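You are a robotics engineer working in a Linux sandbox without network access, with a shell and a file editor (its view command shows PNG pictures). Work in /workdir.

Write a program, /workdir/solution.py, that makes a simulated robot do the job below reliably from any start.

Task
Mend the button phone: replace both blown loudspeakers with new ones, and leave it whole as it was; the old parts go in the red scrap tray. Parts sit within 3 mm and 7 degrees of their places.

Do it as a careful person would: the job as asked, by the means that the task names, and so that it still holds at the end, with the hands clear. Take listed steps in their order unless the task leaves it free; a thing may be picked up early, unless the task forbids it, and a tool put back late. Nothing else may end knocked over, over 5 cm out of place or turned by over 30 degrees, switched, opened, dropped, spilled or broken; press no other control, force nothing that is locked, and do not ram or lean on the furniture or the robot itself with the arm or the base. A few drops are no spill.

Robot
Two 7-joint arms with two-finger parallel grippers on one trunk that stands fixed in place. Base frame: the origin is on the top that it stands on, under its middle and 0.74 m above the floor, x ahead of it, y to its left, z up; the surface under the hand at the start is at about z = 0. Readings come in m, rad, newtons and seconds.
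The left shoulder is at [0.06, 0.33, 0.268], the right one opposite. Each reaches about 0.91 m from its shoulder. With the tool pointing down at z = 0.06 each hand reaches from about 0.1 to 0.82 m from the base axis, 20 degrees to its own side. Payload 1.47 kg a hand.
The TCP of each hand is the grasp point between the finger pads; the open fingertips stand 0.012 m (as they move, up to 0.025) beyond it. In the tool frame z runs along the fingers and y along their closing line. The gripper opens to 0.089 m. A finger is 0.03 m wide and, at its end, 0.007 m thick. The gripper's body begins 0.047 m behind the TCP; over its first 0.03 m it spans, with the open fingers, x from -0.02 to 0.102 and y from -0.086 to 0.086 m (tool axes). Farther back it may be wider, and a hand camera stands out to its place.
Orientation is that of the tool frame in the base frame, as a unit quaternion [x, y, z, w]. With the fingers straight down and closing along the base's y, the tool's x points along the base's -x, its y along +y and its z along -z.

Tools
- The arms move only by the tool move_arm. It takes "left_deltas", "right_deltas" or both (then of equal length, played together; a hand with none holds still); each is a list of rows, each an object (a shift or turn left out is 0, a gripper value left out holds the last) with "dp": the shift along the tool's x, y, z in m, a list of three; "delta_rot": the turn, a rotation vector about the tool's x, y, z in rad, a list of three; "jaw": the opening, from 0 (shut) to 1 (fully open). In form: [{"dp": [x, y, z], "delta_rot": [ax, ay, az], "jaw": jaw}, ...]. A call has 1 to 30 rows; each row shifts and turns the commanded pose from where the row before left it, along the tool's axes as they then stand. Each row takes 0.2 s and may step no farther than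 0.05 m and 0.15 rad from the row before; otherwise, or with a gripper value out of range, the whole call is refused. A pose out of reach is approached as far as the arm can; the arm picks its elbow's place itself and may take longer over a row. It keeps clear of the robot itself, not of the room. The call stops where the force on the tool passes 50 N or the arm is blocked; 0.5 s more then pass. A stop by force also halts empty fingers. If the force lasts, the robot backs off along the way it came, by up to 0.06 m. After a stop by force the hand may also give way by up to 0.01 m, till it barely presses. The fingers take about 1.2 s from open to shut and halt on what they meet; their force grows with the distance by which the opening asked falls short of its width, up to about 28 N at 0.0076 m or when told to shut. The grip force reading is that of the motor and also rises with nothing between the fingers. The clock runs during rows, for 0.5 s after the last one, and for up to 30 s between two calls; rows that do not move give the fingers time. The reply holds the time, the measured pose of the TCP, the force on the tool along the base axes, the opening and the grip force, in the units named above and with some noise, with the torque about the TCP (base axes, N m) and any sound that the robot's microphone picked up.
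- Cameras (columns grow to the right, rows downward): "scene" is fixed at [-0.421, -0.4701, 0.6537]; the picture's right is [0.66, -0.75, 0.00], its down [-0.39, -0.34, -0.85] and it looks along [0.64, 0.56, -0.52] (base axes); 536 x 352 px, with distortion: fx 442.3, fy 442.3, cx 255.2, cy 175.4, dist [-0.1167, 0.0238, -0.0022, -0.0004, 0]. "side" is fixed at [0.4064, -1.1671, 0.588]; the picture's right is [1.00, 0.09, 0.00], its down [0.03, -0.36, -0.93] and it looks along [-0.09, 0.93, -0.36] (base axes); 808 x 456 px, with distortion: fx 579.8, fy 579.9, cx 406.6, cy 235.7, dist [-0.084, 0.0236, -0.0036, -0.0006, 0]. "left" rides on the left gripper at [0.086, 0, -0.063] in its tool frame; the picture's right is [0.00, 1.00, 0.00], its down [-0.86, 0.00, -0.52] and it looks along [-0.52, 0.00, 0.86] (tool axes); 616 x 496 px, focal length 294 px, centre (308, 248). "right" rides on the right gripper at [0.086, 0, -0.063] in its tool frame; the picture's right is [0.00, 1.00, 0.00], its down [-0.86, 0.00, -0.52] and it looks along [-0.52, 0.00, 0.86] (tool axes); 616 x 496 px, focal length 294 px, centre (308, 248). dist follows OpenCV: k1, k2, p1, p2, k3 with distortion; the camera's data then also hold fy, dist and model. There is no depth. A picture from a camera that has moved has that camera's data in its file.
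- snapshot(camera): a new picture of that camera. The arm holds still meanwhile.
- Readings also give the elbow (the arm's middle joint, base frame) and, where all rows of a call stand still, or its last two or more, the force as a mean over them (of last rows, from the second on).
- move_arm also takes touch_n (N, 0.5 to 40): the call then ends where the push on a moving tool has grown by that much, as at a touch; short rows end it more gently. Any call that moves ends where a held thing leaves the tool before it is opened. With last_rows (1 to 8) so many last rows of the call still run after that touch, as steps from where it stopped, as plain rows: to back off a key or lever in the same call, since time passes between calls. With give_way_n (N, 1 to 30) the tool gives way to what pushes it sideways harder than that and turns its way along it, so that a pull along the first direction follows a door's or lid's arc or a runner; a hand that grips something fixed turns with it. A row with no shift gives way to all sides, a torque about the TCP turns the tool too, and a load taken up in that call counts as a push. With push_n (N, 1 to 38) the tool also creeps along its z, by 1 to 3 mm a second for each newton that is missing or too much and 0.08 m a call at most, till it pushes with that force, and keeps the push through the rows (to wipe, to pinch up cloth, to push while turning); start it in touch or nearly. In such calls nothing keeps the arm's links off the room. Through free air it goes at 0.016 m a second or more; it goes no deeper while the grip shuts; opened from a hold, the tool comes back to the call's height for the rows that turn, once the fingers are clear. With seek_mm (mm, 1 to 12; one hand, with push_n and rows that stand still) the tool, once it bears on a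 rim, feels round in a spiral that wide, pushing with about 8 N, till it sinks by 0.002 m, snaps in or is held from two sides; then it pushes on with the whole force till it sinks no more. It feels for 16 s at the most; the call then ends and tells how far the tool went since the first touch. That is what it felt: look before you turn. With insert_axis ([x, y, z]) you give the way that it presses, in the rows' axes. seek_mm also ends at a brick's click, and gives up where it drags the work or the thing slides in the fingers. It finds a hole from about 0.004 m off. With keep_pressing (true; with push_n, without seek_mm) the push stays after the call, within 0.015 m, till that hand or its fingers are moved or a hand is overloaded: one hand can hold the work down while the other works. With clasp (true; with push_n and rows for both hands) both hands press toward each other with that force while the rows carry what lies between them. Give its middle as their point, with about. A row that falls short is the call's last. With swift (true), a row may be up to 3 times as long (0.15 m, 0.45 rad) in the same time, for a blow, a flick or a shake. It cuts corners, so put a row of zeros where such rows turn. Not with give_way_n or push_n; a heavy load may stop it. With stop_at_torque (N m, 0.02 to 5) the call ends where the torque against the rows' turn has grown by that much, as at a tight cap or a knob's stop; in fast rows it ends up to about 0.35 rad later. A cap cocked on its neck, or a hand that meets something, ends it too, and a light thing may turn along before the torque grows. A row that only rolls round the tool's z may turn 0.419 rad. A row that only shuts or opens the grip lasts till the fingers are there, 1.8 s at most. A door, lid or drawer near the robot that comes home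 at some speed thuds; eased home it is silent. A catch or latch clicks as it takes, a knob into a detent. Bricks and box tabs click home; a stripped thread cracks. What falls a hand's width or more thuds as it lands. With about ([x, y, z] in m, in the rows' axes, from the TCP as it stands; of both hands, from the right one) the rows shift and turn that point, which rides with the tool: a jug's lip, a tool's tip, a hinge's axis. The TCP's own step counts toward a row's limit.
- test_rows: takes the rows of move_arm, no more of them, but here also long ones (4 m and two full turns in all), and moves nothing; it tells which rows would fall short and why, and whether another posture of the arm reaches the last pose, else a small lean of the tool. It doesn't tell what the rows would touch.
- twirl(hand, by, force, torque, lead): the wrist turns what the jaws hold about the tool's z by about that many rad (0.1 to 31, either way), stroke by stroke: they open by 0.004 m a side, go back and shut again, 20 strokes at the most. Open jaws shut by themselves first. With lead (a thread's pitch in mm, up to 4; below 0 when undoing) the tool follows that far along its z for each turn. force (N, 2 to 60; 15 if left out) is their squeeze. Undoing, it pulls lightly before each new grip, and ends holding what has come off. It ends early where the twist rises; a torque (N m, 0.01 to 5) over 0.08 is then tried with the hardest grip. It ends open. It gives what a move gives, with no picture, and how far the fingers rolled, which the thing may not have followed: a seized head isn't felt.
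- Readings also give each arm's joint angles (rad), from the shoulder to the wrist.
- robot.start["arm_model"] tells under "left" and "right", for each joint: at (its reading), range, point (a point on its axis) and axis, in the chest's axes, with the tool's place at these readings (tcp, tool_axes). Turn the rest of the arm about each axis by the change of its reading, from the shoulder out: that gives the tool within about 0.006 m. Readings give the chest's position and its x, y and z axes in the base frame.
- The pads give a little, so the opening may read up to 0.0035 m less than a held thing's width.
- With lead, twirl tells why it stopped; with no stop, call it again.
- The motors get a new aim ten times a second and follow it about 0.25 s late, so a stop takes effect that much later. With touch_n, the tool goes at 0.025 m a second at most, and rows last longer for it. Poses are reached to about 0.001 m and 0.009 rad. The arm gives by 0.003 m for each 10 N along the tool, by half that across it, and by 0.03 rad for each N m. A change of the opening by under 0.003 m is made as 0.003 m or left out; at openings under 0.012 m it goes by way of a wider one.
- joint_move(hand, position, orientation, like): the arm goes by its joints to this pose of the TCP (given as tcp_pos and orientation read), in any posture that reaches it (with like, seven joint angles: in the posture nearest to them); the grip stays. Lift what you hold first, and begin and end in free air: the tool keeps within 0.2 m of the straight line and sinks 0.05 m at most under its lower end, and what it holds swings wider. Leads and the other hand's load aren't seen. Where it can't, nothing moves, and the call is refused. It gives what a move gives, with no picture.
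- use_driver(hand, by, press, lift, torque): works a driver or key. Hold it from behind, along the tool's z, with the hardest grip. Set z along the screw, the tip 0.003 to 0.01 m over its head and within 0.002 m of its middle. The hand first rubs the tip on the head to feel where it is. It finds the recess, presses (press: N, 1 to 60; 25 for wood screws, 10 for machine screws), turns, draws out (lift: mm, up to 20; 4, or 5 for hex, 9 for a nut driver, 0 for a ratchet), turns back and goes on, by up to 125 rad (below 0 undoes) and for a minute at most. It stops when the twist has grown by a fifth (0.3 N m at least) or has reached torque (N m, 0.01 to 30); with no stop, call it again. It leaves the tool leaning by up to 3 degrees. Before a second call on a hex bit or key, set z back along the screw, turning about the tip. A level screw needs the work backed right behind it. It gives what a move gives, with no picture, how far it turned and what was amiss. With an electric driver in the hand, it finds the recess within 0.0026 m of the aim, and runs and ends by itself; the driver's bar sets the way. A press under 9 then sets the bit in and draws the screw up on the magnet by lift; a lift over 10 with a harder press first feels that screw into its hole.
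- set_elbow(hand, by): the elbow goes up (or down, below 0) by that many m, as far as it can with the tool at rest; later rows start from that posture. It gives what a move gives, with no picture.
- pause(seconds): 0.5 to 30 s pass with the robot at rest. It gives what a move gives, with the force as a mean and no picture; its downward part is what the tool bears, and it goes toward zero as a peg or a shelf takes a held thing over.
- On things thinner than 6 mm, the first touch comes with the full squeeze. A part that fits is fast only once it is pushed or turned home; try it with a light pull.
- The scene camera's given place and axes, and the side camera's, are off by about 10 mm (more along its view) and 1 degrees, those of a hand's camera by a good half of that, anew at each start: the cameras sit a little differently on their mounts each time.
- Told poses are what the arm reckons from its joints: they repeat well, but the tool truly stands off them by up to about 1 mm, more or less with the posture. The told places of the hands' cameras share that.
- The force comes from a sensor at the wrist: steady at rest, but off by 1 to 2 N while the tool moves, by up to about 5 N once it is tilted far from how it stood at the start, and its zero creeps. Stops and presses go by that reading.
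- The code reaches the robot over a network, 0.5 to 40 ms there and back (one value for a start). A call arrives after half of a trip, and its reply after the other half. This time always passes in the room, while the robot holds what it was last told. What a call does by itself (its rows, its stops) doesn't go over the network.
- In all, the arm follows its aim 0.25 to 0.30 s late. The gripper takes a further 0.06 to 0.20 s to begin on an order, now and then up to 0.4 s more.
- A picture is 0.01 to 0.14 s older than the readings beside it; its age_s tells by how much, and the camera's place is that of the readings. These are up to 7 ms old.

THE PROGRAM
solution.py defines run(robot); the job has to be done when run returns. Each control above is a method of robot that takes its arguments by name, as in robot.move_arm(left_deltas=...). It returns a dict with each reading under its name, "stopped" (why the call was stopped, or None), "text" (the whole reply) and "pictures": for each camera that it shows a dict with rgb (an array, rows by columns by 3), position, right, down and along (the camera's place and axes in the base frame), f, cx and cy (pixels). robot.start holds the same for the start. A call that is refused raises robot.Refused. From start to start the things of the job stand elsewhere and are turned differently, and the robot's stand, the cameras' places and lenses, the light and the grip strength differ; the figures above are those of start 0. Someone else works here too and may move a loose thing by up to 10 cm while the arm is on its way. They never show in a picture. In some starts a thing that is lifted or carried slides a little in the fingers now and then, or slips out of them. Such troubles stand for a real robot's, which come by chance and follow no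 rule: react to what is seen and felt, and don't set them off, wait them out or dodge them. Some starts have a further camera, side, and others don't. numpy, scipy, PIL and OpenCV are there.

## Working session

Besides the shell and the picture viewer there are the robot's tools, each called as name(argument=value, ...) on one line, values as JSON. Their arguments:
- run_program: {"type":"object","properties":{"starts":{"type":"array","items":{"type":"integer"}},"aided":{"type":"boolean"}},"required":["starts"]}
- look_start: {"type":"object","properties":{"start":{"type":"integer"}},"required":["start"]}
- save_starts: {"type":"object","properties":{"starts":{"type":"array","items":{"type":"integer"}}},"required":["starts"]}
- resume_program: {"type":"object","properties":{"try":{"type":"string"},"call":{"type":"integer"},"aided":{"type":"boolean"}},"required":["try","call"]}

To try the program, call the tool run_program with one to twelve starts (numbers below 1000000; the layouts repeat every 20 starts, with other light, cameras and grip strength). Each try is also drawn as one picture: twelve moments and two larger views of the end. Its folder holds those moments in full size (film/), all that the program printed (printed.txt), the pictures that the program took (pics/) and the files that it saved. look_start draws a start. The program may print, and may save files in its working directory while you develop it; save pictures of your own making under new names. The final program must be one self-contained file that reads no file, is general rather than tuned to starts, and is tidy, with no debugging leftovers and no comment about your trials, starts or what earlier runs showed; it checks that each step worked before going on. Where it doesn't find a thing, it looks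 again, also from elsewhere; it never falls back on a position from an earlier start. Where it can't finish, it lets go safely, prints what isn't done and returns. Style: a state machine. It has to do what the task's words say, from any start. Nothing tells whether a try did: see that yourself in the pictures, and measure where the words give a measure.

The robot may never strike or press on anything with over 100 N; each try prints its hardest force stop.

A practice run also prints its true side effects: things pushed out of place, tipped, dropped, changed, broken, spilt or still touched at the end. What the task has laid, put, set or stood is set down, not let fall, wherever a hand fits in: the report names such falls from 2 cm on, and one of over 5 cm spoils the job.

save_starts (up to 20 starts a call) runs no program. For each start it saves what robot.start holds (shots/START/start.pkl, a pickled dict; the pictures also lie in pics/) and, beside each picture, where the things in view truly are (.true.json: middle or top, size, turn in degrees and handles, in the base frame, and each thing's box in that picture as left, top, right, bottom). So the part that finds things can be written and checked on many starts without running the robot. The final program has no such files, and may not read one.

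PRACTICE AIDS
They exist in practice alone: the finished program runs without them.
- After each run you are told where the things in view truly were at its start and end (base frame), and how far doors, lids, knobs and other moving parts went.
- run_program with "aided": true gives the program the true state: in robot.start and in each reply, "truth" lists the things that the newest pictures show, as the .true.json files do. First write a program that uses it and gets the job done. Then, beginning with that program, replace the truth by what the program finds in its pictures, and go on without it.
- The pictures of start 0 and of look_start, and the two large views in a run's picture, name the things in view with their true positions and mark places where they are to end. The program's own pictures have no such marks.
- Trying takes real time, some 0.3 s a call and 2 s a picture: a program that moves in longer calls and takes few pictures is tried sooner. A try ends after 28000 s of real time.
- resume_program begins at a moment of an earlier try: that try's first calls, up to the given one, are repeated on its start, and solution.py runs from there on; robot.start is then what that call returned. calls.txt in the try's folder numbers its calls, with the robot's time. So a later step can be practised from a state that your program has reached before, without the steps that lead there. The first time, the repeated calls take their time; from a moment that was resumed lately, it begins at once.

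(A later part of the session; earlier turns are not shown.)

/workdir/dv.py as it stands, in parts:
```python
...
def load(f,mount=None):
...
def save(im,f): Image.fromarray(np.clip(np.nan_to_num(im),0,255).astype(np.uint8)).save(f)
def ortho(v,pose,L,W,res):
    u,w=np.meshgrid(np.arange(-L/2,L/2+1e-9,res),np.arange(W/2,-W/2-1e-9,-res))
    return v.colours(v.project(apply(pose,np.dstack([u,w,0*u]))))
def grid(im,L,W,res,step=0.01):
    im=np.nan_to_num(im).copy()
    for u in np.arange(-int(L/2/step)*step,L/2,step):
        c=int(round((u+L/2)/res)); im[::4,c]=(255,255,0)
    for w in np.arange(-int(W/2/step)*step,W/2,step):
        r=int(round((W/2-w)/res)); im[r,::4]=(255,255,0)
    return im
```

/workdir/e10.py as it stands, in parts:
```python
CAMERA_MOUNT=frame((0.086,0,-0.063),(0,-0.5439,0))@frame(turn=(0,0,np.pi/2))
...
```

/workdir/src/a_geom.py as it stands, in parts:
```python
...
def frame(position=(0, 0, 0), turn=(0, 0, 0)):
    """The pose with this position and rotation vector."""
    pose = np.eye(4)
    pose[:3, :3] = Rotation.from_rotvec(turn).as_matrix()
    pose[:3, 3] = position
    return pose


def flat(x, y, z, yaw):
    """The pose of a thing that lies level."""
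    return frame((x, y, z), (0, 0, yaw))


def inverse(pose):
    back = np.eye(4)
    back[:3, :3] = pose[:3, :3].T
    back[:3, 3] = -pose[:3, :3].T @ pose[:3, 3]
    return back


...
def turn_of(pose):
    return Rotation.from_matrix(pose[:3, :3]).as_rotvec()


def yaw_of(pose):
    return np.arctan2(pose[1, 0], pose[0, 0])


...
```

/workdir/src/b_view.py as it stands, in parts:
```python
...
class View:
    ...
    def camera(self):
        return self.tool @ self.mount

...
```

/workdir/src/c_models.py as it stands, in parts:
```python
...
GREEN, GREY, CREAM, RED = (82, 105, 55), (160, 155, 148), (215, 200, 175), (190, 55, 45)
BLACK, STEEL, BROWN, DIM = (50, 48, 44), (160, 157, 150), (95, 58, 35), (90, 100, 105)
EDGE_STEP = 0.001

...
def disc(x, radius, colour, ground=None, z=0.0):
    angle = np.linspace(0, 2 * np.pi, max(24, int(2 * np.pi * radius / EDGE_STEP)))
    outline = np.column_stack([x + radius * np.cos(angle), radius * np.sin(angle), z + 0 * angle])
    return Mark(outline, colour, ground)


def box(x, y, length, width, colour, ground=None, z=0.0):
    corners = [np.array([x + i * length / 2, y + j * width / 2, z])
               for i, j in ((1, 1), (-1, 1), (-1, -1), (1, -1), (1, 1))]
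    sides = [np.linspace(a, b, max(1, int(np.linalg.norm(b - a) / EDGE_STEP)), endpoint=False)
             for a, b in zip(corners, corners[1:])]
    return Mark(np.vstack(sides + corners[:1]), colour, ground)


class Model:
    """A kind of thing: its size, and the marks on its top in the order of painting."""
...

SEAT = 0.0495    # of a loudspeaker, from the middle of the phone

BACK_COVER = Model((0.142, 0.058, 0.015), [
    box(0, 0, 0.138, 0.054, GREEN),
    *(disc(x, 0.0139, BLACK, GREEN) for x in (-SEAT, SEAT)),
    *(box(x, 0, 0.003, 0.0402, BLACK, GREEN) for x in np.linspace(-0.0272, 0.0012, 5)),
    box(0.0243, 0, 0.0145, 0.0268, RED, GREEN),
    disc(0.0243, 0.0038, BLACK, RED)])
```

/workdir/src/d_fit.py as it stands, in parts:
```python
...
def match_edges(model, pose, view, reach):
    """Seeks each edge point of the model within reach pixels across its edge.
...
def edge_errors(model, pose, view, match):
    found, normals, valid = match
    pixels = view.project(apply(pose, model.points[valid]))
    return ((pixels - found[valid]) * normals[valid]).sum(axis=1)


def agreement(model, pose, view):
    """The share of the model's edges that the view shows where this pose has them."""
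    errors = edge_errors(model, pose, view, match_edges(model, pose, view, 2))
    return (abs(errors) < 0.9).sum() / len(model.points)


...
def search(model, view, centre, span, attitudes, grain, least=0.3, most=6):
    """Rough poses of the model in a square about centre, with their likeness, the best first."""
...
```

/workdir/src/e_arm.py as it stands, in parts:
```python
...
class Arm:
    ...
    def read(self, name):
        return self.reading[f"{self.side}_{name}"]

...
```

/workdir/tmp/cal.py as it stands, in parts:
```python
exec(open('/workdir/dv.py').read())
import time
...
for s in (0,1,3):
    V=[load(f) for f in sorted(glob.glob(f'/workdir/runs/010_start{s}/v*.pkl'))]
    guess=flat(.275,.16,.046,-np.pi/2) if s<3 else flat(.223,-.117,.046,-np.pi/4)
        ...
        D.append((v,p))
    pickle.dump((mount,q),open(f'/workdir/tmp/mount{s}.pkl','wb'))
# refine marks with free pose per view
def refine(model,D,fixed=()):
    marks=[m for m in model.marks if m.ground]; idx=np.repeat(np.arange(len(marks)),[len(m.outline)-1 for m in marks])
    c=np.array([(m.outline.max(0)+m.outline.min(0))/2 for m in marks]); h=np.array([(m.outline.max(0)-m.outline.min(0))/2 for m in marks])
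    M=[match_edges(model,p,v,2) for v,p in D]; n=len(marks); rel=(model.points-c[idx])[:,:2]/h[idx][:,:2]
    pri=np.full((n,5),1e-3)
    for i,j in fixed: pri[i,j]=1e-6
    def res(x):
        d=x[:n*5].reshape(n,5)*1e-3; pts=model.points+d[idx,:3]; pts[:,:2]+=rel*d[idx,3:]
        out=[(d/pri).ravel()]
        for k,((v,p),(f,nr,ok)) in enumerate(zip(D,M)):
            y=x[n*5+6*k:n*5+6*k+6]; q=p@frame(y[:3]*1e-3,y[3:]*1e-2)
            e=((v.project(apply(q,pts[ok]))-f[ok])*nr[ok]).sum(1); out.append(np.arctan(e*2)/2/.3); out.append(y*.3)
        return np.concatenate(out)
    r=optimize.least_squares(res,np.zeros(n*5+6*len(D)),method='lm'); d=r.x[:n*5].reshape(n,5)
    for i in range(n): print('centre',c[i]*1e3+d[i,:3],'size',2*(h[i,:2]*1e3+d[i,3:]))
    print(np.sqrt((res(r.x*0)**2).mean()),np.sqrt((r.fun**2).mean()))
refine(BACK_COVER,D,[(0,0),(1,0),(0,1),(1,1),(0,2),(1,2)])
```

```bash
cd /workdir; python - <<'E'
s=open('src/c_models.py').read()
s=s.replace("""    *(disc(x, 0.0139, BLACK, GREEN) for x in (-SEAT, SEAT)),
    *(box(x, 0, 0.003, 0.0402, BLACK, GREEN) for x in np.linspace(-0.0272, 0.0012, 5)),
    box(0.0243, 0, 0.0145, 0.0268, RED, GREEN),
    disc(0.0243, 0.0038, BLACK, RED)])""","""    *(disc(x, 0.014, BLACK, GREEN, z=0.00015) for x in (-SEAT, SEAT)),
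    *(box(x, 0, 0.0029, 0.0403, BLACK, GREEN) for x in np.linspace(-0.0273, 0.001, 5)),
    box(0.02424, 0, 0.0145, 0.02665, RED, GREEN, z=0.0002),
    disc(0.02424, 0.00375, BLACK, RED, z=0.0003)])""")
open('src/c_models.py','w').write(s)
E
cat > tmp/cal2.py <<'E'
exec(open('/workdir/dv.py').read())
np.set_printoptions(suppress=True,linewidth=200,precision=2)
def show(p): return np.r_[p[:3,3]*1e3,np.degrees(turn_of(flat(0,0,0,-yaw_of(p))@p)[:2]),np.degrees(yaw_of(p))]
R='/workdir/runs/'
for s in (0,1,3):
  mount,q=pickle.load(open(f'/workdir/tmp/mount{s}.pkl','rb'))
  fs=[f for f in sorted(glob.glob(R+f'010_start{s}/v*.pkl'))]
  V=[load(f,mount) for f in fs]; side=V[2].d['side']; V=[v for v in V if v.d['side']==side and v.d['tag']!='spk']
  if s==0: V+=[load(R+f,mount) for f in('002_start0/ph0.pkl','002_start0/ph1.pkl','002_start0/ph2.pkl','004_start0/g0.pkl')]
  P=[fit(BACK_COVER,q,[v],LOOSE) for v in V]; M=[match_edges(BACK_COVER,p,v,2) for v,p in zip(V,P)]
  f0=V[0].focal
  for free in ((1e-6,1e-6),(.02,1e-6),(.02,.02)):
    def res(x):
        mount[:]=CAMERA_MOUNT@frame(x[:3]*.006,x[3:6]*.01); p=q@frame(x[6:9]*.01,x[9:12]*(.0001,.0001,.1)); p=p@np.diag([1+x[12]*free[0]]*3+[1])
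        for v in V: v.focal=f0*(1+x[13]*free[1])
        return np.concatenate([edge_errors(BACK_COVER,p,v,m)/.4 for v,m in zip(V,M)]+[x])
    r=optimize.least_squares(res,np.zeros(14),method='lm');x=r.x;res(x); p=q@frame(x[6:9]*.01,x[9:12]*(.0001,.0001,.1))
    print(s,'mount',x[:3]*6,np.degrees(x[3:6]*.01),'pose',show(p),'scale%',x[12]*free[0]*100,'f%',x[13]*free[1]*100,'rms',r.fun.std()*.4)
  for v,m in zip(V,M):
    v.focal=f0; print('    ',v.name[-20:],np.round(np.linalg.norm(v.camera[:3,3]-p[:3,3]),3),show(fit(BACK_COVER,p,[v],LOOSE)),m[2].mean().round(2))
E
MODE=A python tmp/cal2.py;MODE=B python tmp/cal2.py | grep mount; python - <<'E'
import pickle
for f in ('006_start0/ph0','005_start0/ph0','004_start0/ph0'):
    print([(t['name'],t.get('centre'),t['size'],t.get('foot_top_z')) for t in pickle.load(open(f'/workdir/runs/{f}.pkl','rb'))['truth']])
E
```

```text
0 mount [ 3.1  -1.86  8.08] [ 0.17  0.16 -0.05] pose [275.28 159.65  45.78   0.05  -0.11 -89.84] scale% -2.194914991831008e-05 f% -6.942454641844456e-06 rms 0.3757446891371379
0 mount [ 3.09 -1.27  9.13] [ 0.37  0.15 -0.05] pose [275.28 159.68  45.66   0.05  -0.14 -89.84] scale% -1.0273666332732199 f% 8.144230238815768e-07 rms 0.284067352103348
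0 mount [ 3.12 -1.23  8.86] [ 0.38  0.14 -0.04] pose [275.27 159.67  45.64   0.05  -0.14 -89.85] scale% -1.139514757392487 f% 0.3212375242818145 rms 0.2830440283511571
     /010_start0/v002.pkl 0.356 [275.06 159.33  42.54   1.46   0.07 -89.88] 1.0
     /010_start0/v003.pkl 0.141 [275.29 160.29  44.63   0.06  -0.36 -89.79] 1.0
     /010_start0/v004.pkl 0.152 [274.63 159.71  44.71  -0.19  -0.   -89.87] 0.99
     /010_start0/v005.pkl 0.151 [275.91 159.75  44.54   0.06  -0.08 -89.87] 1.0
     /010_start0/v006.pkl 0.152 [275.61 159.7   44.42   0.07   0.02 -89.87] 1.0
     s/002_start0/ph0.pkl 0.147 [275.92 159.59  44.6    0.05  -0.06 -89.82] 1.0
     s/002_start0/ph1.pkl 0.156 [274.97 159.5   44.13   0.21   0.04 -89.85] 1.0
     s/002_start0/ph2.pkl 0.154 [276.41 159.82  45.27   0.02  -0.09 -89.89] 1.0
     ns/004_start0/g0.pkl 0.105 [275.33 160.5   45.13   0.04  -0.08 -89.83] 1.0
1 mount [ 1.06  2.02 -2.31] [-0.02  0.22 -0.83] pose [275.36 159.85  45.39  -0.02  -0.15 -89.7 ] scale% -7.72344685214219e-07 f% -7.710682848451188e-07 rms 0.22054769579878963
1 mount [ 1.18  2.01 -0.06] [-0.01  0.16 -0.71] pose [275.35 159.86  45.4   -0.02  -0.15 -89.83] scale% -1.4032779059598364 f% 2.7296191044317822e-08 rms 0.2086339509100874
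1 mount [ 1.19  2.01 -0.06] [-0.01  0.16 -0.71] pose [275.35 159.86  45.4   -0.02  -0.15 -89.84] scale% -1.4492847184527147 f% 0.04678524657922142 rms 0.20863032422617733
     /010_start1/v002.pkl 0.365 [275.03 159.57  40.6    1.76  -0.27 -89.89] 1.0
     /010_start1/v003.pkl 0.151 [275.39 160.89  43.58   0.23  -0.02 -89.84] 1.0
     /010_start1/v004.pkl 0.16 [273.94 160.06  43.16  -0.1    0.13 -89.91] 0.99
     /010_start1/v005.pkl 0.16 [276.43 160.06  43.41   0.03  -0.15 -89.86] 1.0
     /010_start1/v006.pkl 0.16 [275.51 159.69  43.18  -0.5    0.1  -89.85] 1.0
3 mount [  2.78  -1.37 -11.62] [-0.45 -0.11 -1.06] pose [ 222.83 -116.48   45.66   -0.04    0.09  -44.53] scale% -6.76794474066134e-07 f% -2.2264446731555801e-07 rms 0.2162531207206984
3 mount [ 2.3  -1.37 -9.73] [-0.45  0.04 -1.31] pose [ 222.82 -116.49   45.65   -0.04    0.09  -44.25] scale% -1.1059362863852171 f% 2.0049611166043067e-07 rms 0.2071309976168585
3 mount [  1.83  -1.32 -10.1 ] [-0.43  0.19 -1.54] pose [ 222.81 -116.49   45.63   -0.04    0.09  -43.98] scale% -1.4976669113321484 f% 0.6365341174248929 rms 0.20579954331103903
     /010_start3/v002.pkl 0.385 [ 221.88 -115.55   42.52    0.47    0.02  -44.06] 1.0
     /010_start3/v003.pkl 0.161 [ 223.44 -116.92   44.63   -0.1     0.06  -43.95] 1.0
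     /010_start3/v004.pkl 0.17 [ 223.38 -116.15   44.08    0.11   -0.07  -43.95] 1.0
     /010_start3/v005.pkl 0.17 [ 222.27 -117.09   44.23   -0.23    0.14  -43.93] 1.0
     /010_start3/v006.pkl 0.171 [ 222.74 -116.43   44.19   -0.15   -0.08  -44.11] 1.0
0 mount [ 2.81 -1.49  8.4 ] [0.2  0.24 0.09] pose [276.08 159.5   45.56   0.05  -0.11 -89.96] scale% -1.84456833404586e-05 f% -5.899182727964949e-06 rms 0.36127824618586646
0 mount [ 2.81 -0.99  9.28] [0.37 0.24 0.09] pose [276.07 159.52  45.46   0.05  -0.13 -89.96] scale% -0.8657029351278054 f% 5.912368317926796e-07 rms 0.29515307025106413
0 mount [ 2.83 -0.97  9.08] [0.38 0.23 0.09] pose [276.07 159.52  45.45   0.05  -0.13 -89.97] scale% -0.9503086627906374 f% 0.24185402355400543 rms 0.2946214207546118
1 mount [ 1.44  1.87 -1.69] [-0.04  0.13 -0.58] pose [275.26 159.26  45.04  -0.02  -0.15 -89.96] scale% -8.07345280056422e-07 f% -6.925712969482403e-07 rms 0.2257959430642152
1 mount [1.57 1.86 0.82] [-0.03  0.07 -0.44] pose [275.25 159.27  45.06  -0.02  -0.15 -90.1 ] scale% -1.5687283316827394 f% 1.4289713246232973e-07 rms 0.21123478676447405
1 mount [1.68 1.89 0.87] [-0.02  0.03 -0.36] pose [275.25 159.27  45.05  -0.02  -0.15 -90.19] scale% -2.2087274701791904 f% 0.6522087587858684 rms 0.21019764417315787
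3 mount [  3.5   -0.71 -10.62] [-0.19 -0.42  0.11] pose [ 222.86 -116.33   44.56   -0.04    0.09  -45.75] scale% -4.813698035422284e-07 f% -5.375111756112105e-07 rms 0.20864511637373873
3 mount [ 3.16 -0.7  -9.29] [-0.19 -0.31 -0.05] pose [ 222.86 -116.34   44.55   -0.04    0.09  -45.57] scale% -0.780255333394577 f% -2.2930991555574474e-07 rms 0.20391881254774202
3 mount [ 3.68 -0.76 -8.85] [-0.22 -0.48  0.2 ] pose [ 222.87 -116.33   44.57   -0.04    0.09  -45.85] scale% -0.34582740956020974 f% -0.7067854770387649 rms 0.20192797703376814
[('new loudspeaker', [0.077, -0.058, 0.005], [0.022, 0.022, 0.01], [0.0, 0.01]), ('new loudspeaker', [0.397, 0.078, 0.005], [0.022, 0.022, 0.01], [0.0, 0.01]), ('thick phone battery', [0.275, 0.361, 0.006], [0.065, 0.043, 0.011], [0.0, 0.011]), ('button phone body', [0.275, 0.16, 0.024], [0.142, 0.058, 0.015], [0.016, 0.031]), ('grey inner cover', [0.469, 0.23, 0.007], [0.134, 0.051, 0.014], [0.0, 0.014]), ('green back cover', [0.389, 0.251, 0.008], [0.142, 0.058, 0.015], [0.0, 0.015]), ('blown loudspeaker', [0.275, 0.209, 0.033], [0.022, 0.022, 0.01], [0.028, 0.038]), ('blown loudspeaker', [0.275, 0.111, 0.033], [0.022, 0.022, 0.01], [0.028, 0.038]), ('red scrap tray', None, [0.12, 0.09], None), ('spares board', [0.275, -0.06, 0.004], [0.14, 0.1, 0.008], [0.0, 0.008]), ('red scrap tray', [0.275, -0.225, 0.013], [0.13, 0.1, 0.025], [0.0, 0.025]), ('button phone leaflet', [0.638, 0.102, 0.133], [0.42, 0.193, 0.265], [0.0, 0.265])]
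[('new loudspeaker', [0.077, -0.058, 0.005], [0.022, 0.022, 0.01], [0.0, 0.01]), ('new loudspeaker', [0.397, 0.078, 0.005], [0.022, 0.022, 0.01], [0.0, 0.01]), ('thick phone battery', [0.275, 0.361, 0.006], [0.065, 0.043, 0.011], [0.0, 0.011]), ('button phone body', [0.275, 0.16, 0.024], [0.142, 0.058, 0.015], [0.016, 0.031]), ('grey inner cover', [0.275, 0.16, 0.035], [0.134, 0.051, 0.014], [0.029, 0.042]), ('green back cover', [0.389, 0.251, 0.008], [0.142, 0.058, 0.015], [0.0, 0.015]), ('red scrap tray', None, [0.12, 0.09], None), ('spares board', [0.275, -0.06, 0.004], [0.14, 0.1, 0.008], [0.0, 0.008]), ('red scrap tray', [0.275, -0.225, 0.013], [0.13, 0.1, 0.025], [0.0, 0.025]), ('button phone leaflet', [0.638, 0.102, 0.133], [0.42, 0.193, 0.265], [0.0, 0.265])]
[('new loudspeaker', [0.077, -0.058, 0.005], [0.022, 0.022, 0.01], [0.0, 0.01]), ('new loudspeaker', [0.397, 0.078, 0.005], [0.022, 0.022, 0.01], [0.0, 0.01]), ('thick phone battery', [0.275, 0.16, 0.036], [0.065, 0.043, 0.011], [0.031, 0.042]), ('button phone body', [0.275, 0.16, 0.024], [0.142, 0.058, 0.015], [0.016, 0.031]), ('grey inner cover', [0.275, 0.16, 0.035], [0.134, 0.051, 0.014], [0.029, 0.042]), ('green back cover', [0.389, 0.251, 0.008], [0.142, 0.058, 0.015], [0.0, 0.015]), ('red scrap tray', None, [0.12, 0.09], None), ('spares board', [0.275, -0.06, 0.004], [0.14, 0.1, 0.008], [0.0, 0.008]), ('red scrap tray', [0.275, -0.225, 0.013], [0.13, 0.1, 0.025], [0.0, 0.025]), ('button phone leaflet', [0.638, 0.102, 0.133], [0.42, 0.193, 0.265], [0.0, 0.265])]
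```

```bash
cd /workdir; python - <<'E'
s=open('src/c_models.py').read()
s=s.replace("SEAT = 0.0495 ","SEAT = 0.049 ")
s=s.replace("disc(x, 0.014, BLACK","disc(x, 0.01385, BLACK").replace("0.0029, 0.0403, BLACK, GREEN) for x in np.linspace(-0.0273, 0.001, 5)","0.0029, 0.0399, BLACK, GREEN) for x in np.linspace(-0.027, 0.001, 5)").replace("box(0.02424, 0, 0.0145, 0.02665","box(0.024, 0, 0.01435, 0.0264").replace("disc(0.02424, 0.00375","disc(0.024, 0.0037")
open('src/c_models.py','w').write(s)
s=open('tmp/cal2.py').read()
s=s.replace("for free in ((1e-6,1e-6),(.02,1e-6),(.02,.02)):","for free in ((.02,1e-6),(1e-6,1e-6)):").replace("  for v,m in zip(V,M):\n    v.focal","  pickle.dump((mount,p),open(f'/workdir/tmp/mountb{s}.pkl','wb'))\n  for v,m in zip(V,M):\n    v.focal")
open('tmp/cal2.py','w').write(s)
E
python tmp/cal2.py; cat > tmp/o2.py <<'E'
exec(open('/workdir/dv.py').read())
mount,q=pickle.load(open('/workdir/tmp/mountb0.pkl','rb'))
R='/workdir/runs/'
ims=[]
for f,z in (('004_start0/ph0',-.004),('005_start0/ph0',-.004),('006_start0/ph0',-.008)):
    v=load(R+f+'.pkl',mount); ims.append(grid(ortho(v,q@frame((0,0,z)),.16,.06,.0001),.16,.06,.0001))
save(np.vstack(ims),'/workdir/tmp/o.png')
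E
python tmp/o2.py
```

```text
0 mount [ 3.09 -1.27  9.13] [ 0.37  0.15 -0.05] pose [275.28 159.69  45.66   0.05  -0.14 -89.84] scale% 0.00013862812268249878 f% 7.062718218840662e-07 rms 0.28479824571534523
0 mount [ 3.09 -1.27  9.13] [ 0.37  0.15 -0.05] pose [275.28 159.69  45.66   0.05  -0.14 -89.84] scale% 5.068967719623517e-08 f% 7.039102965677236e-07 rms 0.28479759983874947
     /010_start0/v002.pkl 0.356 [275.25 159.64  45.88   1.5    0.03 -89.88] 1.0
     /010_start0/v003.pkl 0.141 [275.24 159.67  45.66   0.06  -0.37 -89.78] 1.0
     /010_start0/v004.pkl 0.151 [275.3  159.56  45.82  -0.21  -0.03 -89.84] 0.99
     /010_start0/v005.pkl 0.151 [275.24 159.69  45.64   0.07  -0.09 -89.87] 1.0
     /010_start0/v006.pkl 0.151 [275.57 159.78  45.72   0.04   0.01 -89.86] 1.0
     s/002_start0/ph0.pkl 0.147 [275.22 159.64  45.64   0.07  -0.07 -89.82] 1.0
     s/002_start0/ph1.pkl 0.156 [274.96 159.55  45.48   0.25   0.03 -89.84] 1.0
     s/002_start0/ph2.pkl 0.153 [275.22 159.88  45.86   0.03  -0.09 -89.88] 1.0
     ns/004_start0/g0.pkl 0.105 [275.31 159.77  45.59   0.03  -0.08 -89.81] 1.0
1 mount [ 1.19  2.   -0.02] [-0.02  0.16 -0.7 ] pose [275.35 159.87  45.4   -0.02  -0.15 -89.84] scale% -0.40251348045839 f% -2.690879641437484e-08 rms 0.21069116840375968
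1 mount [ 1.15  2.   -0.66] [-0.02  0.18 -0.74] pose [275.35 159.87  45.39  -0.02  -0.15 -89.8 ] scale% -2.6874835279118894e-07 f% -2.425235403262063e-07 rms 0.21167582368918014
     /010_start1/v002.pkl 0.366 [275.24 159.86  44.96   1.9   -0.33 -89.86] 1.0
     /010_start1/v003.pkl 0.152 [275.36 159.8   45.48   0.24  -0.03 -89.81] 1.0
     /010_start1/v004.pkl 0.161 [275.08 159.87  45.12  -0.12   0.12 -89.87] 0.99
     /010_start1/v005.pkl 0.16 [275.3  159.89  45.37   0.04  -0.17 -89.84] 1.0
     /010_start1/v006.pkl 0.161 [275.5  159.86  45.43  -0.56   0.07 -89.82] 1.0
3 mount [ 2.32 -1.36 -9.74] [-0.45  0.03 -1.3 ] pose [ 222.81 -116.48   45.65   -0.04    0.09  -44.26] scale% -0.07455528567271208 f% 2.2349976219740536e-07 rms 0.20924339318521162
3 mount [ 2.35 -1.36 -9.87] [-0.45  0.02 -1.28] pose [ 222.81 -116.48   45.65   -0.04    0.09  -44.28] scale% -5.081183451839362e-08 f% 2.1363393304990378e-07 rms 0.20932384002182325
     /010_start3/v002.pkl 0.385 [ 222.92 -116.48   46.04    0.36   -0.18  -44.32] 1.0
     /010_start3/v003.pkl 0.16 [ 222.95 -116.36   45.81   -0.12    0.03  -44.26] 1.0
     /010_start3/v004.pkl 0.17 [ 222.7  -116.58   45.38    0.13   -0.1   -44.27] 1.0
     /010_start3/v005.pkl 0.17 [ 222.75 -116.45   45.54   -0.25    0.13  -44.24] 1.0
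     /010_start3/v006.pkl 0.171 [ 222.81 -116.47   45.73   -0.32   -0.12  -44.36] 1.0
```

View /workdir/tmp/o.png

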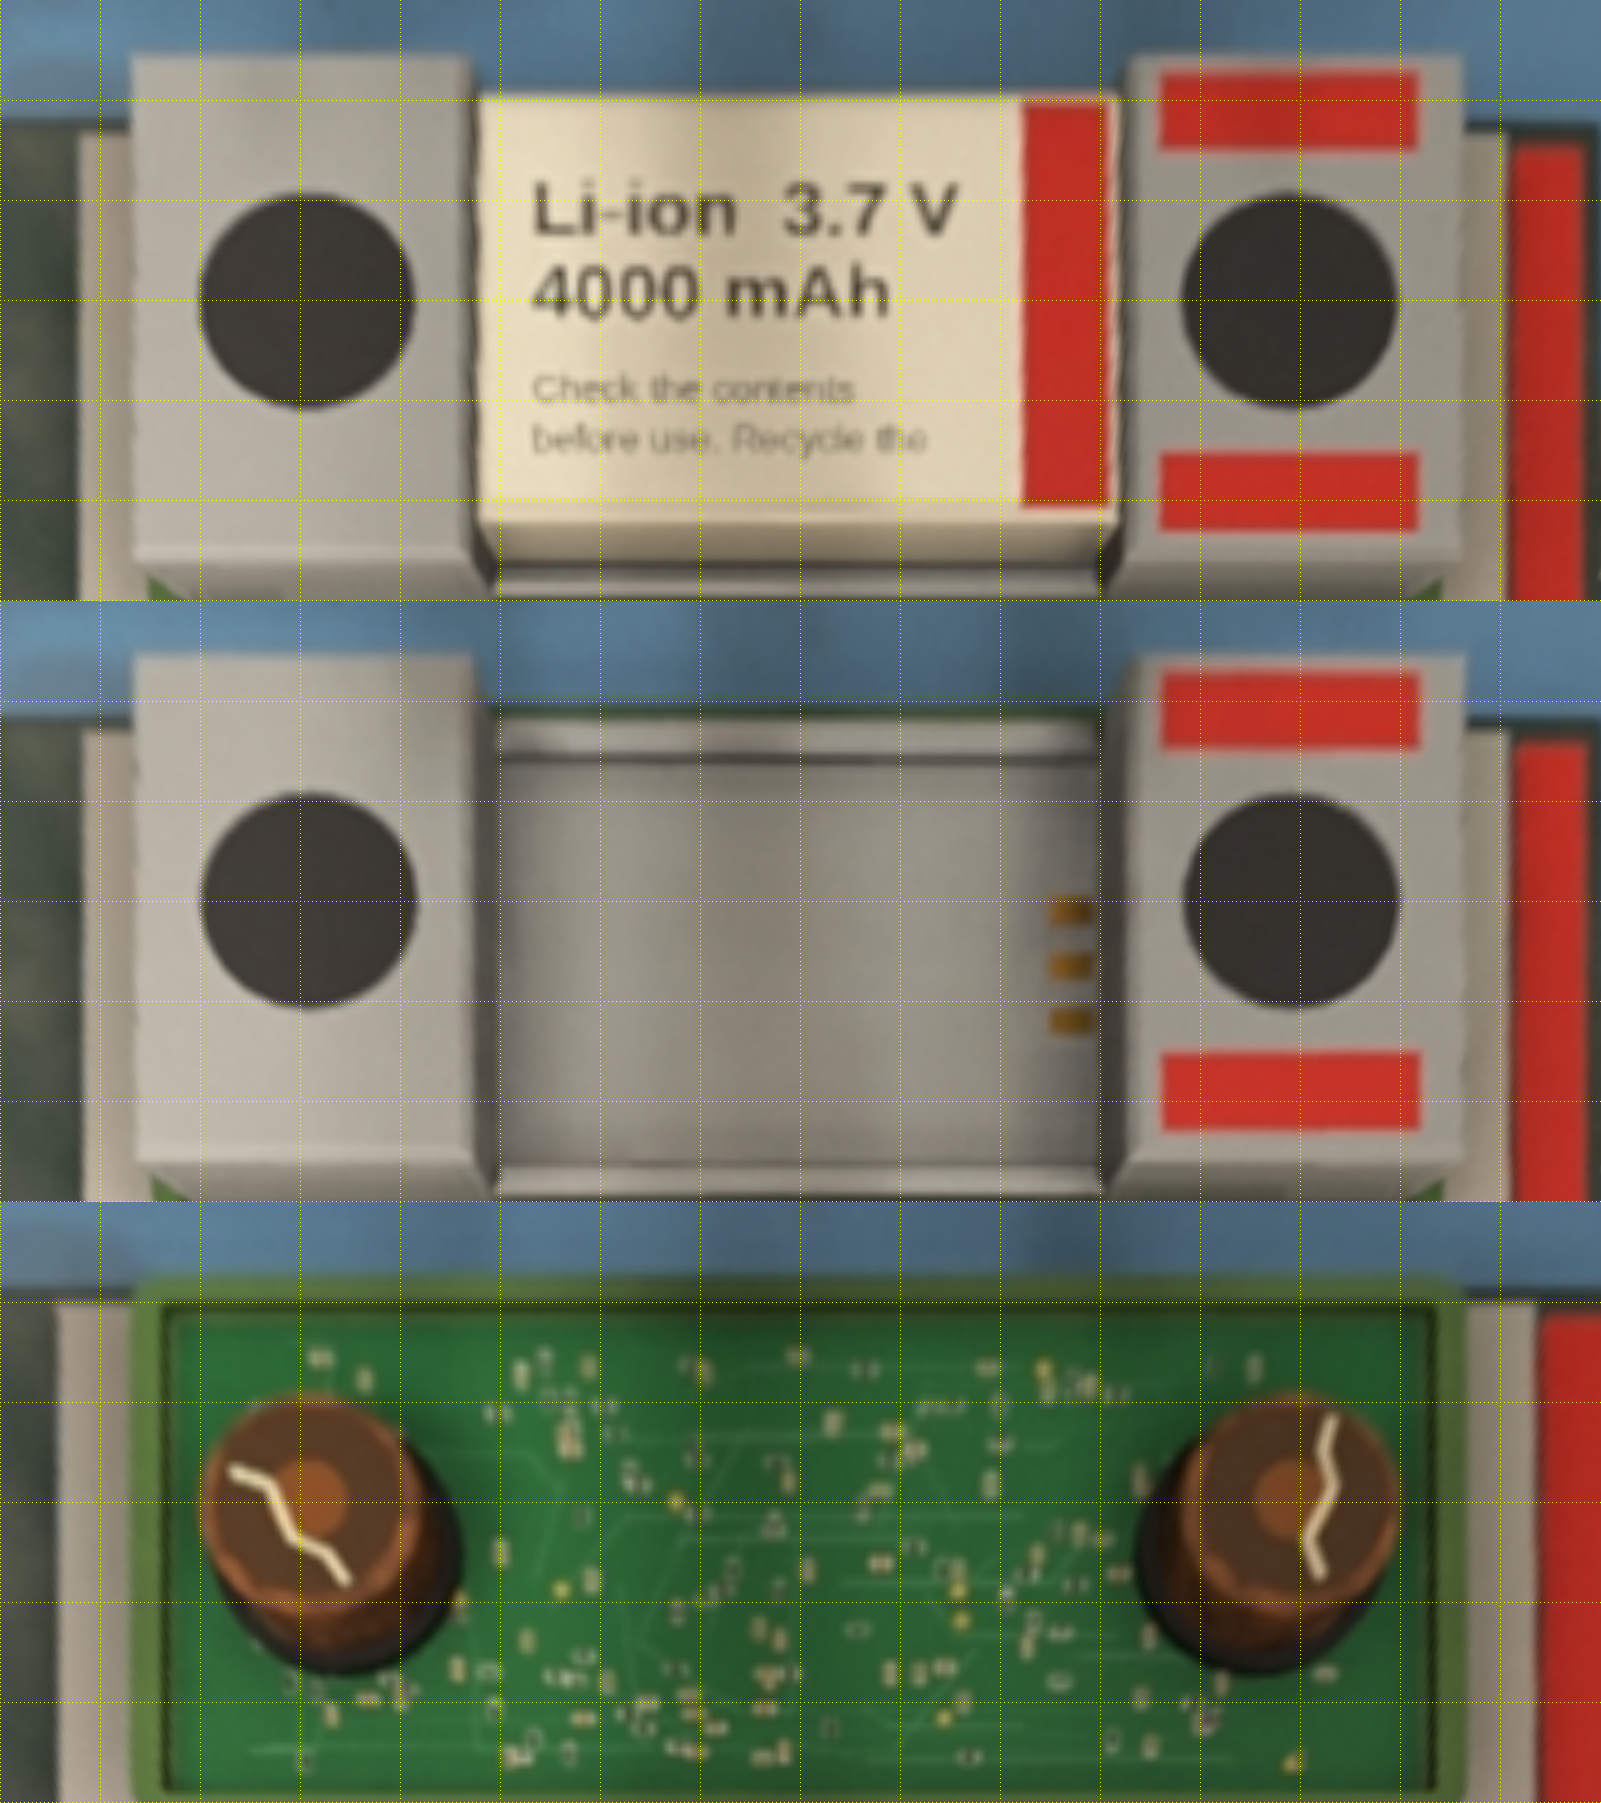

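```bash
cd /workdir; cat > tmp/o2.py <<'E'
exec(open('/workdir/dv.py').read())
mount,q=pickle.load(open('/workdir/tmp/mountb0.pkl','rb'))
R='/workdir/runs/'
ims=[]
def o(f,p): 
    v=load(R+f+'.pkl',mount)
    if callable(p): p=p(v)
    ims.append(grid(ortho(v,p,.04,.04,.0001),.04,.04,.0001))
inh=lambda dz:(lambda v:v.tool@frame((0,0,dz),(np.pi,0,0)))
o('010_start0/v007',flat(.397,.078,.01,-np.pi/2));o('010_start0/v008',flat(.397,.078,.01,-np.pi/2))
o('006_start0/n0',flat(.397,.078,.01,-np.pi/2));o('006_start0/n1',inh(.0195))
o('006_start0/n2',inh(.0195));o('006_start0/n3',inh(.0195))
o('006_start0/g2',inh(.0195));o('006_start0/g3',inh(.0195))
o('006_start0/g3',q@frame((.049,0,-.0152)));o('006_start0/n2',q@frame((.049,0,-.0152)));o('006_start0/n0',q@frame((.049,0,-.0152)));o('006_start0/ph3',q@frame((.049,0,-.008)))
save(np.vstack([np.hstack(ims[i:i+4]) for i in range(0,12,4)]),'/workdir/tmp/o.png')
E
python tmp/o2.py
```

```text
(no output)
```

View /workdir/tmp/o.png

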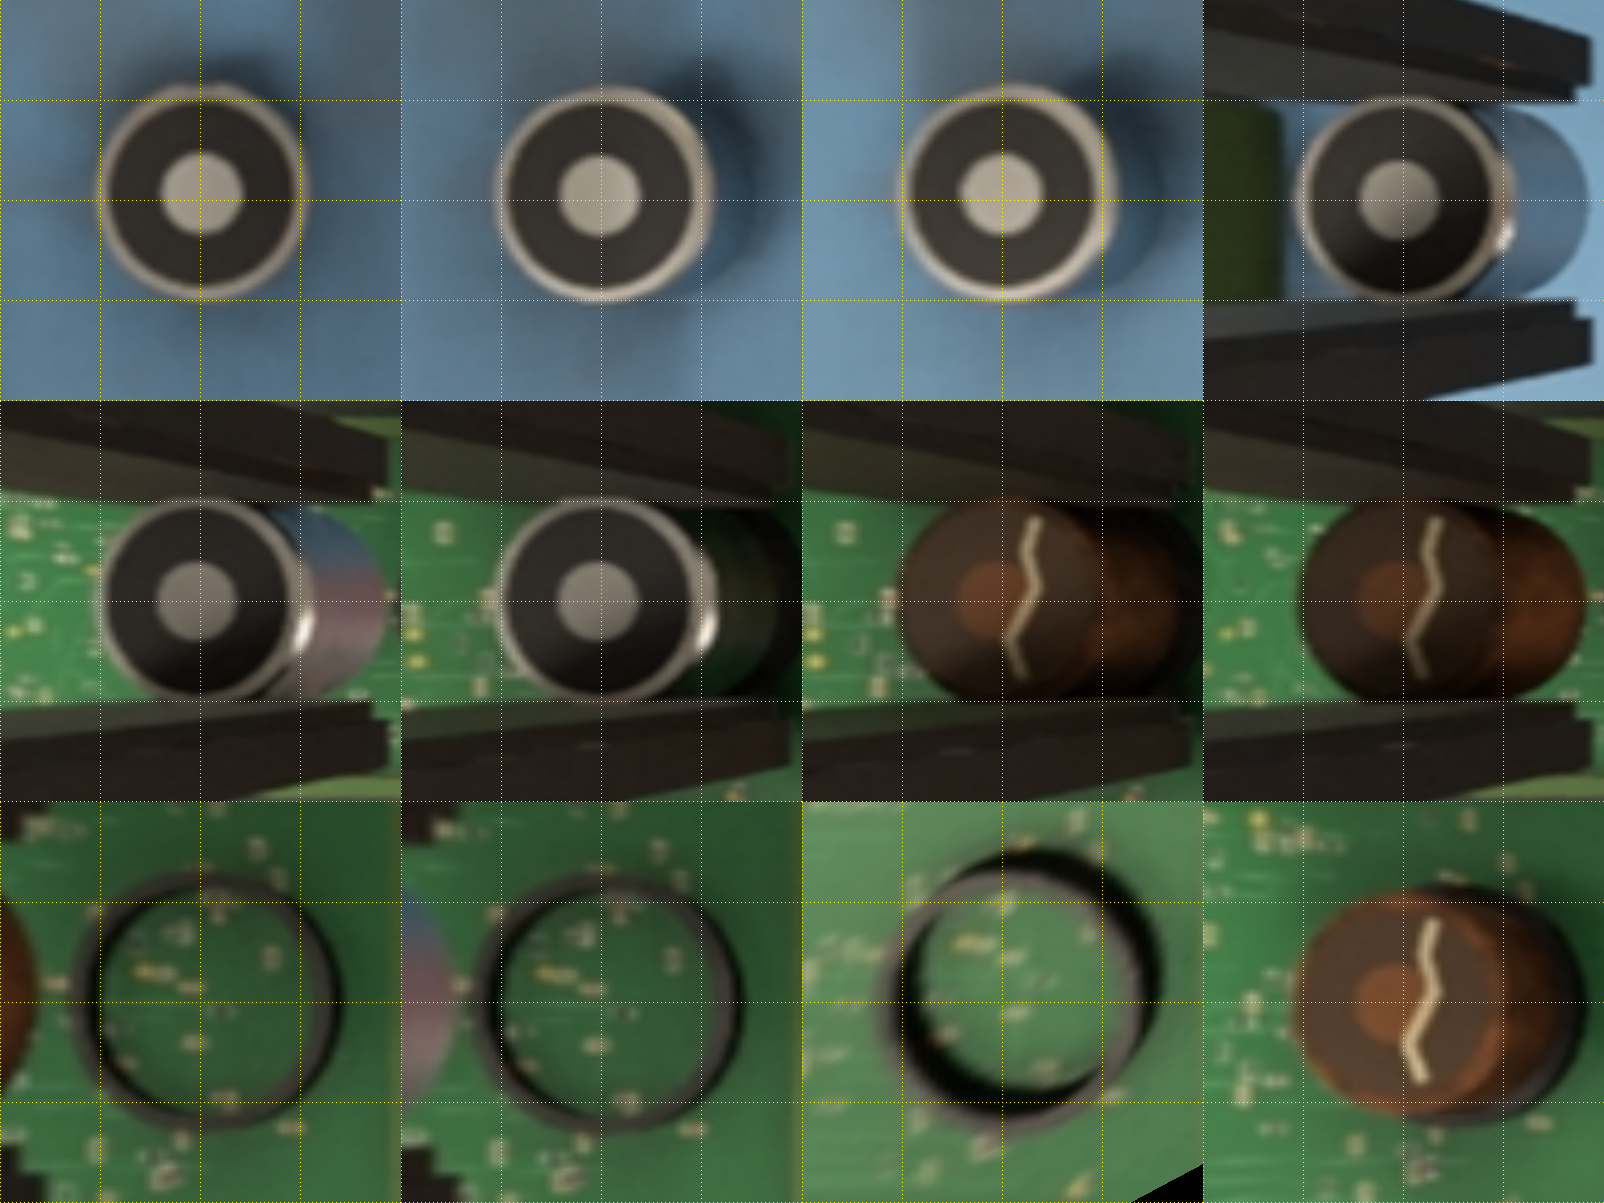

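```bash
cd /workdir; cat >> src/c_models.py <<'E'
INNER_COVER = Model((0.134, 0.051, 0.0135), [
    box(0, 0, 0.130, 0.048, GREY),
    *(disc(x, 0.0108, BLACK, GREY) for x in (-SEAT, SEAT)),
    *(box(SEAT, y, 0.0258, 0.0078, RED, GREY) for y in (-0.019, 0.019))])
BATTERY = Model((0.065, 0.043, 0.011), [
    box(0, 0, 0.07, 0.048, DIM),
    box(0, 0, 0.0644, 0.0424, CREAM, DIM),
    box(-0.005, 0.005, 0.042, 0.014, PRINT),
    box(0.0268, 0, 0.0088, 0.0405, RED, CREAM)])
NEW_SPEAKER = Model((0.022, 0.022, 0.010), [
    disc(0, 0.011, STEEL),
    disc(0, 0.0093, BLACK, STEEL),
    disc(0, 0.00405, STEEL, BLACK)])
E
sed -i 's/^EDGE_STEP = 0.001/PRINT = (175, 162, 140)\nEDGE_STEP = 0.001/' src/c_models.py
cat > tmp/t3.py <<'E'
exec(open('/workdir/dv.py').read())
np.set_printoptions(suppress=True,linewidth=200,precision=2)
mount,q=pickle.load(open('/workdir/tmp/mountb0.pkl','rb'))
R='/workdir/runs/'
def show(p): return np.r_[p[:3,3]*1e3,np.degrees(turn_of(p))]
src=open('/workdir/tmp/cal.py').read(); exec(src[src.index('def refine'):src.index('refine(BACK')])
FL=frame(turn=(np.pi,0,0))
for name,model,dz,fs,hs in (('inner',INNER_COVER,-.004,'004_start0/ph0 004_start0/ph1 004_start0/ph2 004_start0/ph3 005_start0/g0 005_start0/g1 005_start0/ph0 005_start0/ph3 005_start0/g2','005_start0/g2 005_start0/g3 008_start0/s1 008_start0/s2'),
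   ('bat',BATTERY,-.004,'004_start0/ph0 004_start0/ph1 004_start0/ph2 004_start0/ph3 005_start0/g0','005_start0/g0 005_start0/g1 009_start0/s0 009_start0/s1'),
   ('cover',BACK_COVER,0,'004_start0/g0','004_start0/g0 004_start0/g1 009_start0/s2 009_start0/s3'),
   ('new',NEW_SPEAKER,0,'','006_start0/n1 006_start0/n2 006_start0/n3')):
    D=[]
    for f in fs.split():
        v=load(R+f+'.pkl',mount); p=fit(model,q@frame((0,0,dz)),[v],LOOSE); a=agreement(model,p,v); print(name,f,show(inverse(q)@p),round(a,2),[round(s,2) for s,_ in search(model,v,p[:3,3],.1,[flat(0,0,0,yaw_of(p)+k*np.pi/2) for k in range(4)],.002,0)])
        if a>.6:D.append((v,p))
    for f in hs.split():
        v=load(R+f+'.pkl',mount); g=FL@frame(({'inner':.049}.get(name,0),0,{'inner':-.014,'bat':-.016,'cover':-.011,'new':-.0195}[name]))
        p=fit(model,v.tool@g,[v],(.005,.001,.005,.01,.1,.01)); print('   in hand',f,show(FL@inverse(v.tool)@p),round(agreement(model,p,v),2))
    if name in('inner','bat'): refine(model,D,[(0,0),(0,1),(0,2),(1,1)]+([(1,0),(1,2)] if name=='inner' else [(0,3)]))
E
python tmp/t3.py
```

```text
inner 004_start0/ph0 [-0.21 -0.27 -3.73 -0.12  0.05 -0.01] 1.0 [np.float64(0.23)]
inner 004_start0/ph1 [-0.13 -0.27 -3.53 -0.04  0.1  -0.08] 1.0 []
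inner 004_start0/ph2 [-0.24  0.08 -3.39 -0.17 -0.03 -0.23] 0.99 [np.float64(0.19)]
inner 004_start0/ph3 [-0.26  0.2  -3.44 -0.03  0.07  0.02] 1.0 [np.float64(0.07)]
inner 005_start0/g0 [ 0.06 -0.11 -3.65 -0.    0.11  0.01] 1.0 []
inner 005_start0/g1 [-0.11  0.07 -3.12  0.02  0.56  0.09] 0.79 []
inner 005_start0/ph0 [-0.   -0.1  -3.76 -0.03  0.11  0.07] 1.0 [np.float64(0.19)]
inner 005_start0/ph3 [ 0.27  0.3  -3.28 -0.21  0.06  0.03] 1.0 [np.float64(0.18)]
inner 005_start0/g2 [ 0.02  0.27 -3.47  0.03  0.01  0.01] 0.49 []
   in hand 005_start0/g2 [ 50.61  -0.01 -14.41  -0.13  -0.02  -0.05] 0.49
   in hand 005_start0/g3 [ 50.57   0.   -13.94  -0.14  -0.51  -0.04] 0.49
   in hand 008_start0/s1 [ 52.37  -0.22 -14.92   0.29  -0.36  -0.25] 0.45
   in hand 008_start0/s2 [ 52.19  -0.06 -13.43   0.22  -1.69  -0.06] 0.45
centre [-49.   0.   0.] size [21.46 21.52]
centre [49. -0. -0.] size [21.67 21.67]
centre [ 48.98 -19.01  -0.25] size [25.87  7.83]
centre [49.04 18.97  0.16] size [25.76  7.79]
0.43234124036255667 0.36533115498671276
bat 004_start0/ph0 [-0.09 -0.47 -4.81  1.42  0.22  0.18] 0.96 [np.float64(0.77)]
bat 004_start0/ph1 [ 0.   -0.33 -4.04  0.23  1.03 -0.08] 0.98 [np.float64(0.66)]
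bat 004_start0/ph2 [-0.04 -0.24 -4.31  1.12  0.33  0.26] 0.93 [np.float64(0.57)]
bat 004_start0/ph3 [ 0.17  0.13 -3.39  0.31 -1.09  0.02] 1.0 [np.float64(0.56)]
bat 005_start0/g0 [ 0.14 -0.82 -4.23 -0.07 -0.36  0.14] 0.88 []
   in hand 005_start0/g0 [ -0.13  -0.1  -16.67  -0.17  -0.11   0.25] 0.88
   in hand 005_start0/g1 [ -0.03  -0.12 -16.61  -0.23  -0.03   0.29] 0.76
   in hand 009_start0/s0 [ -2.85   0.97 -17.7    0.07   5.52   0.78] 0.18
   in hand 009_start0/s1 [  0.47  -0.16 -17.43   0.03  -0.61   0.37] 0.77
centre [-0. -0. -0.] size [64.4  42.97]
centre [26.71  0.    0.15] size [ 8.55 40.76]
0.8156669580086454 0.6263322245244669
cover 004_start0/g0 [-0.08  0.03 -0.07 -0.03  0.06  0.03] 1.0 [np.float64(0.05)]
   in hand 004_start0/g0 [  0.2   -0.03 -10.91   0.36   0.11   0.09] 1.0
   in hand 004_start0/g1 [  0.21  -0.01 -10.92   0.28   0.13   0.08] 1.0
   in hand 009_start0/s2 [ -1.8   -0.67 -12.84  -1.04   2.85  -0.01] 0.06
   in hand 009_start0/s3 [  0.83   0.02 -11.24   0.04  -0.25  -0.08] 1.0
   in hand 006_start0/n1 [ -0.16   0.03 -19.32   0.16  -1.18   0.  ] 1.0
   in hand 006_start0/n2 [ -0.28   0.03 -19.42   0.15  -1.02   0.  ] 0.99
   in hand 006_start0/n3 [ -0.27   0.02 -19.45   0.17  -0.22   0.  ] 0.99
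```

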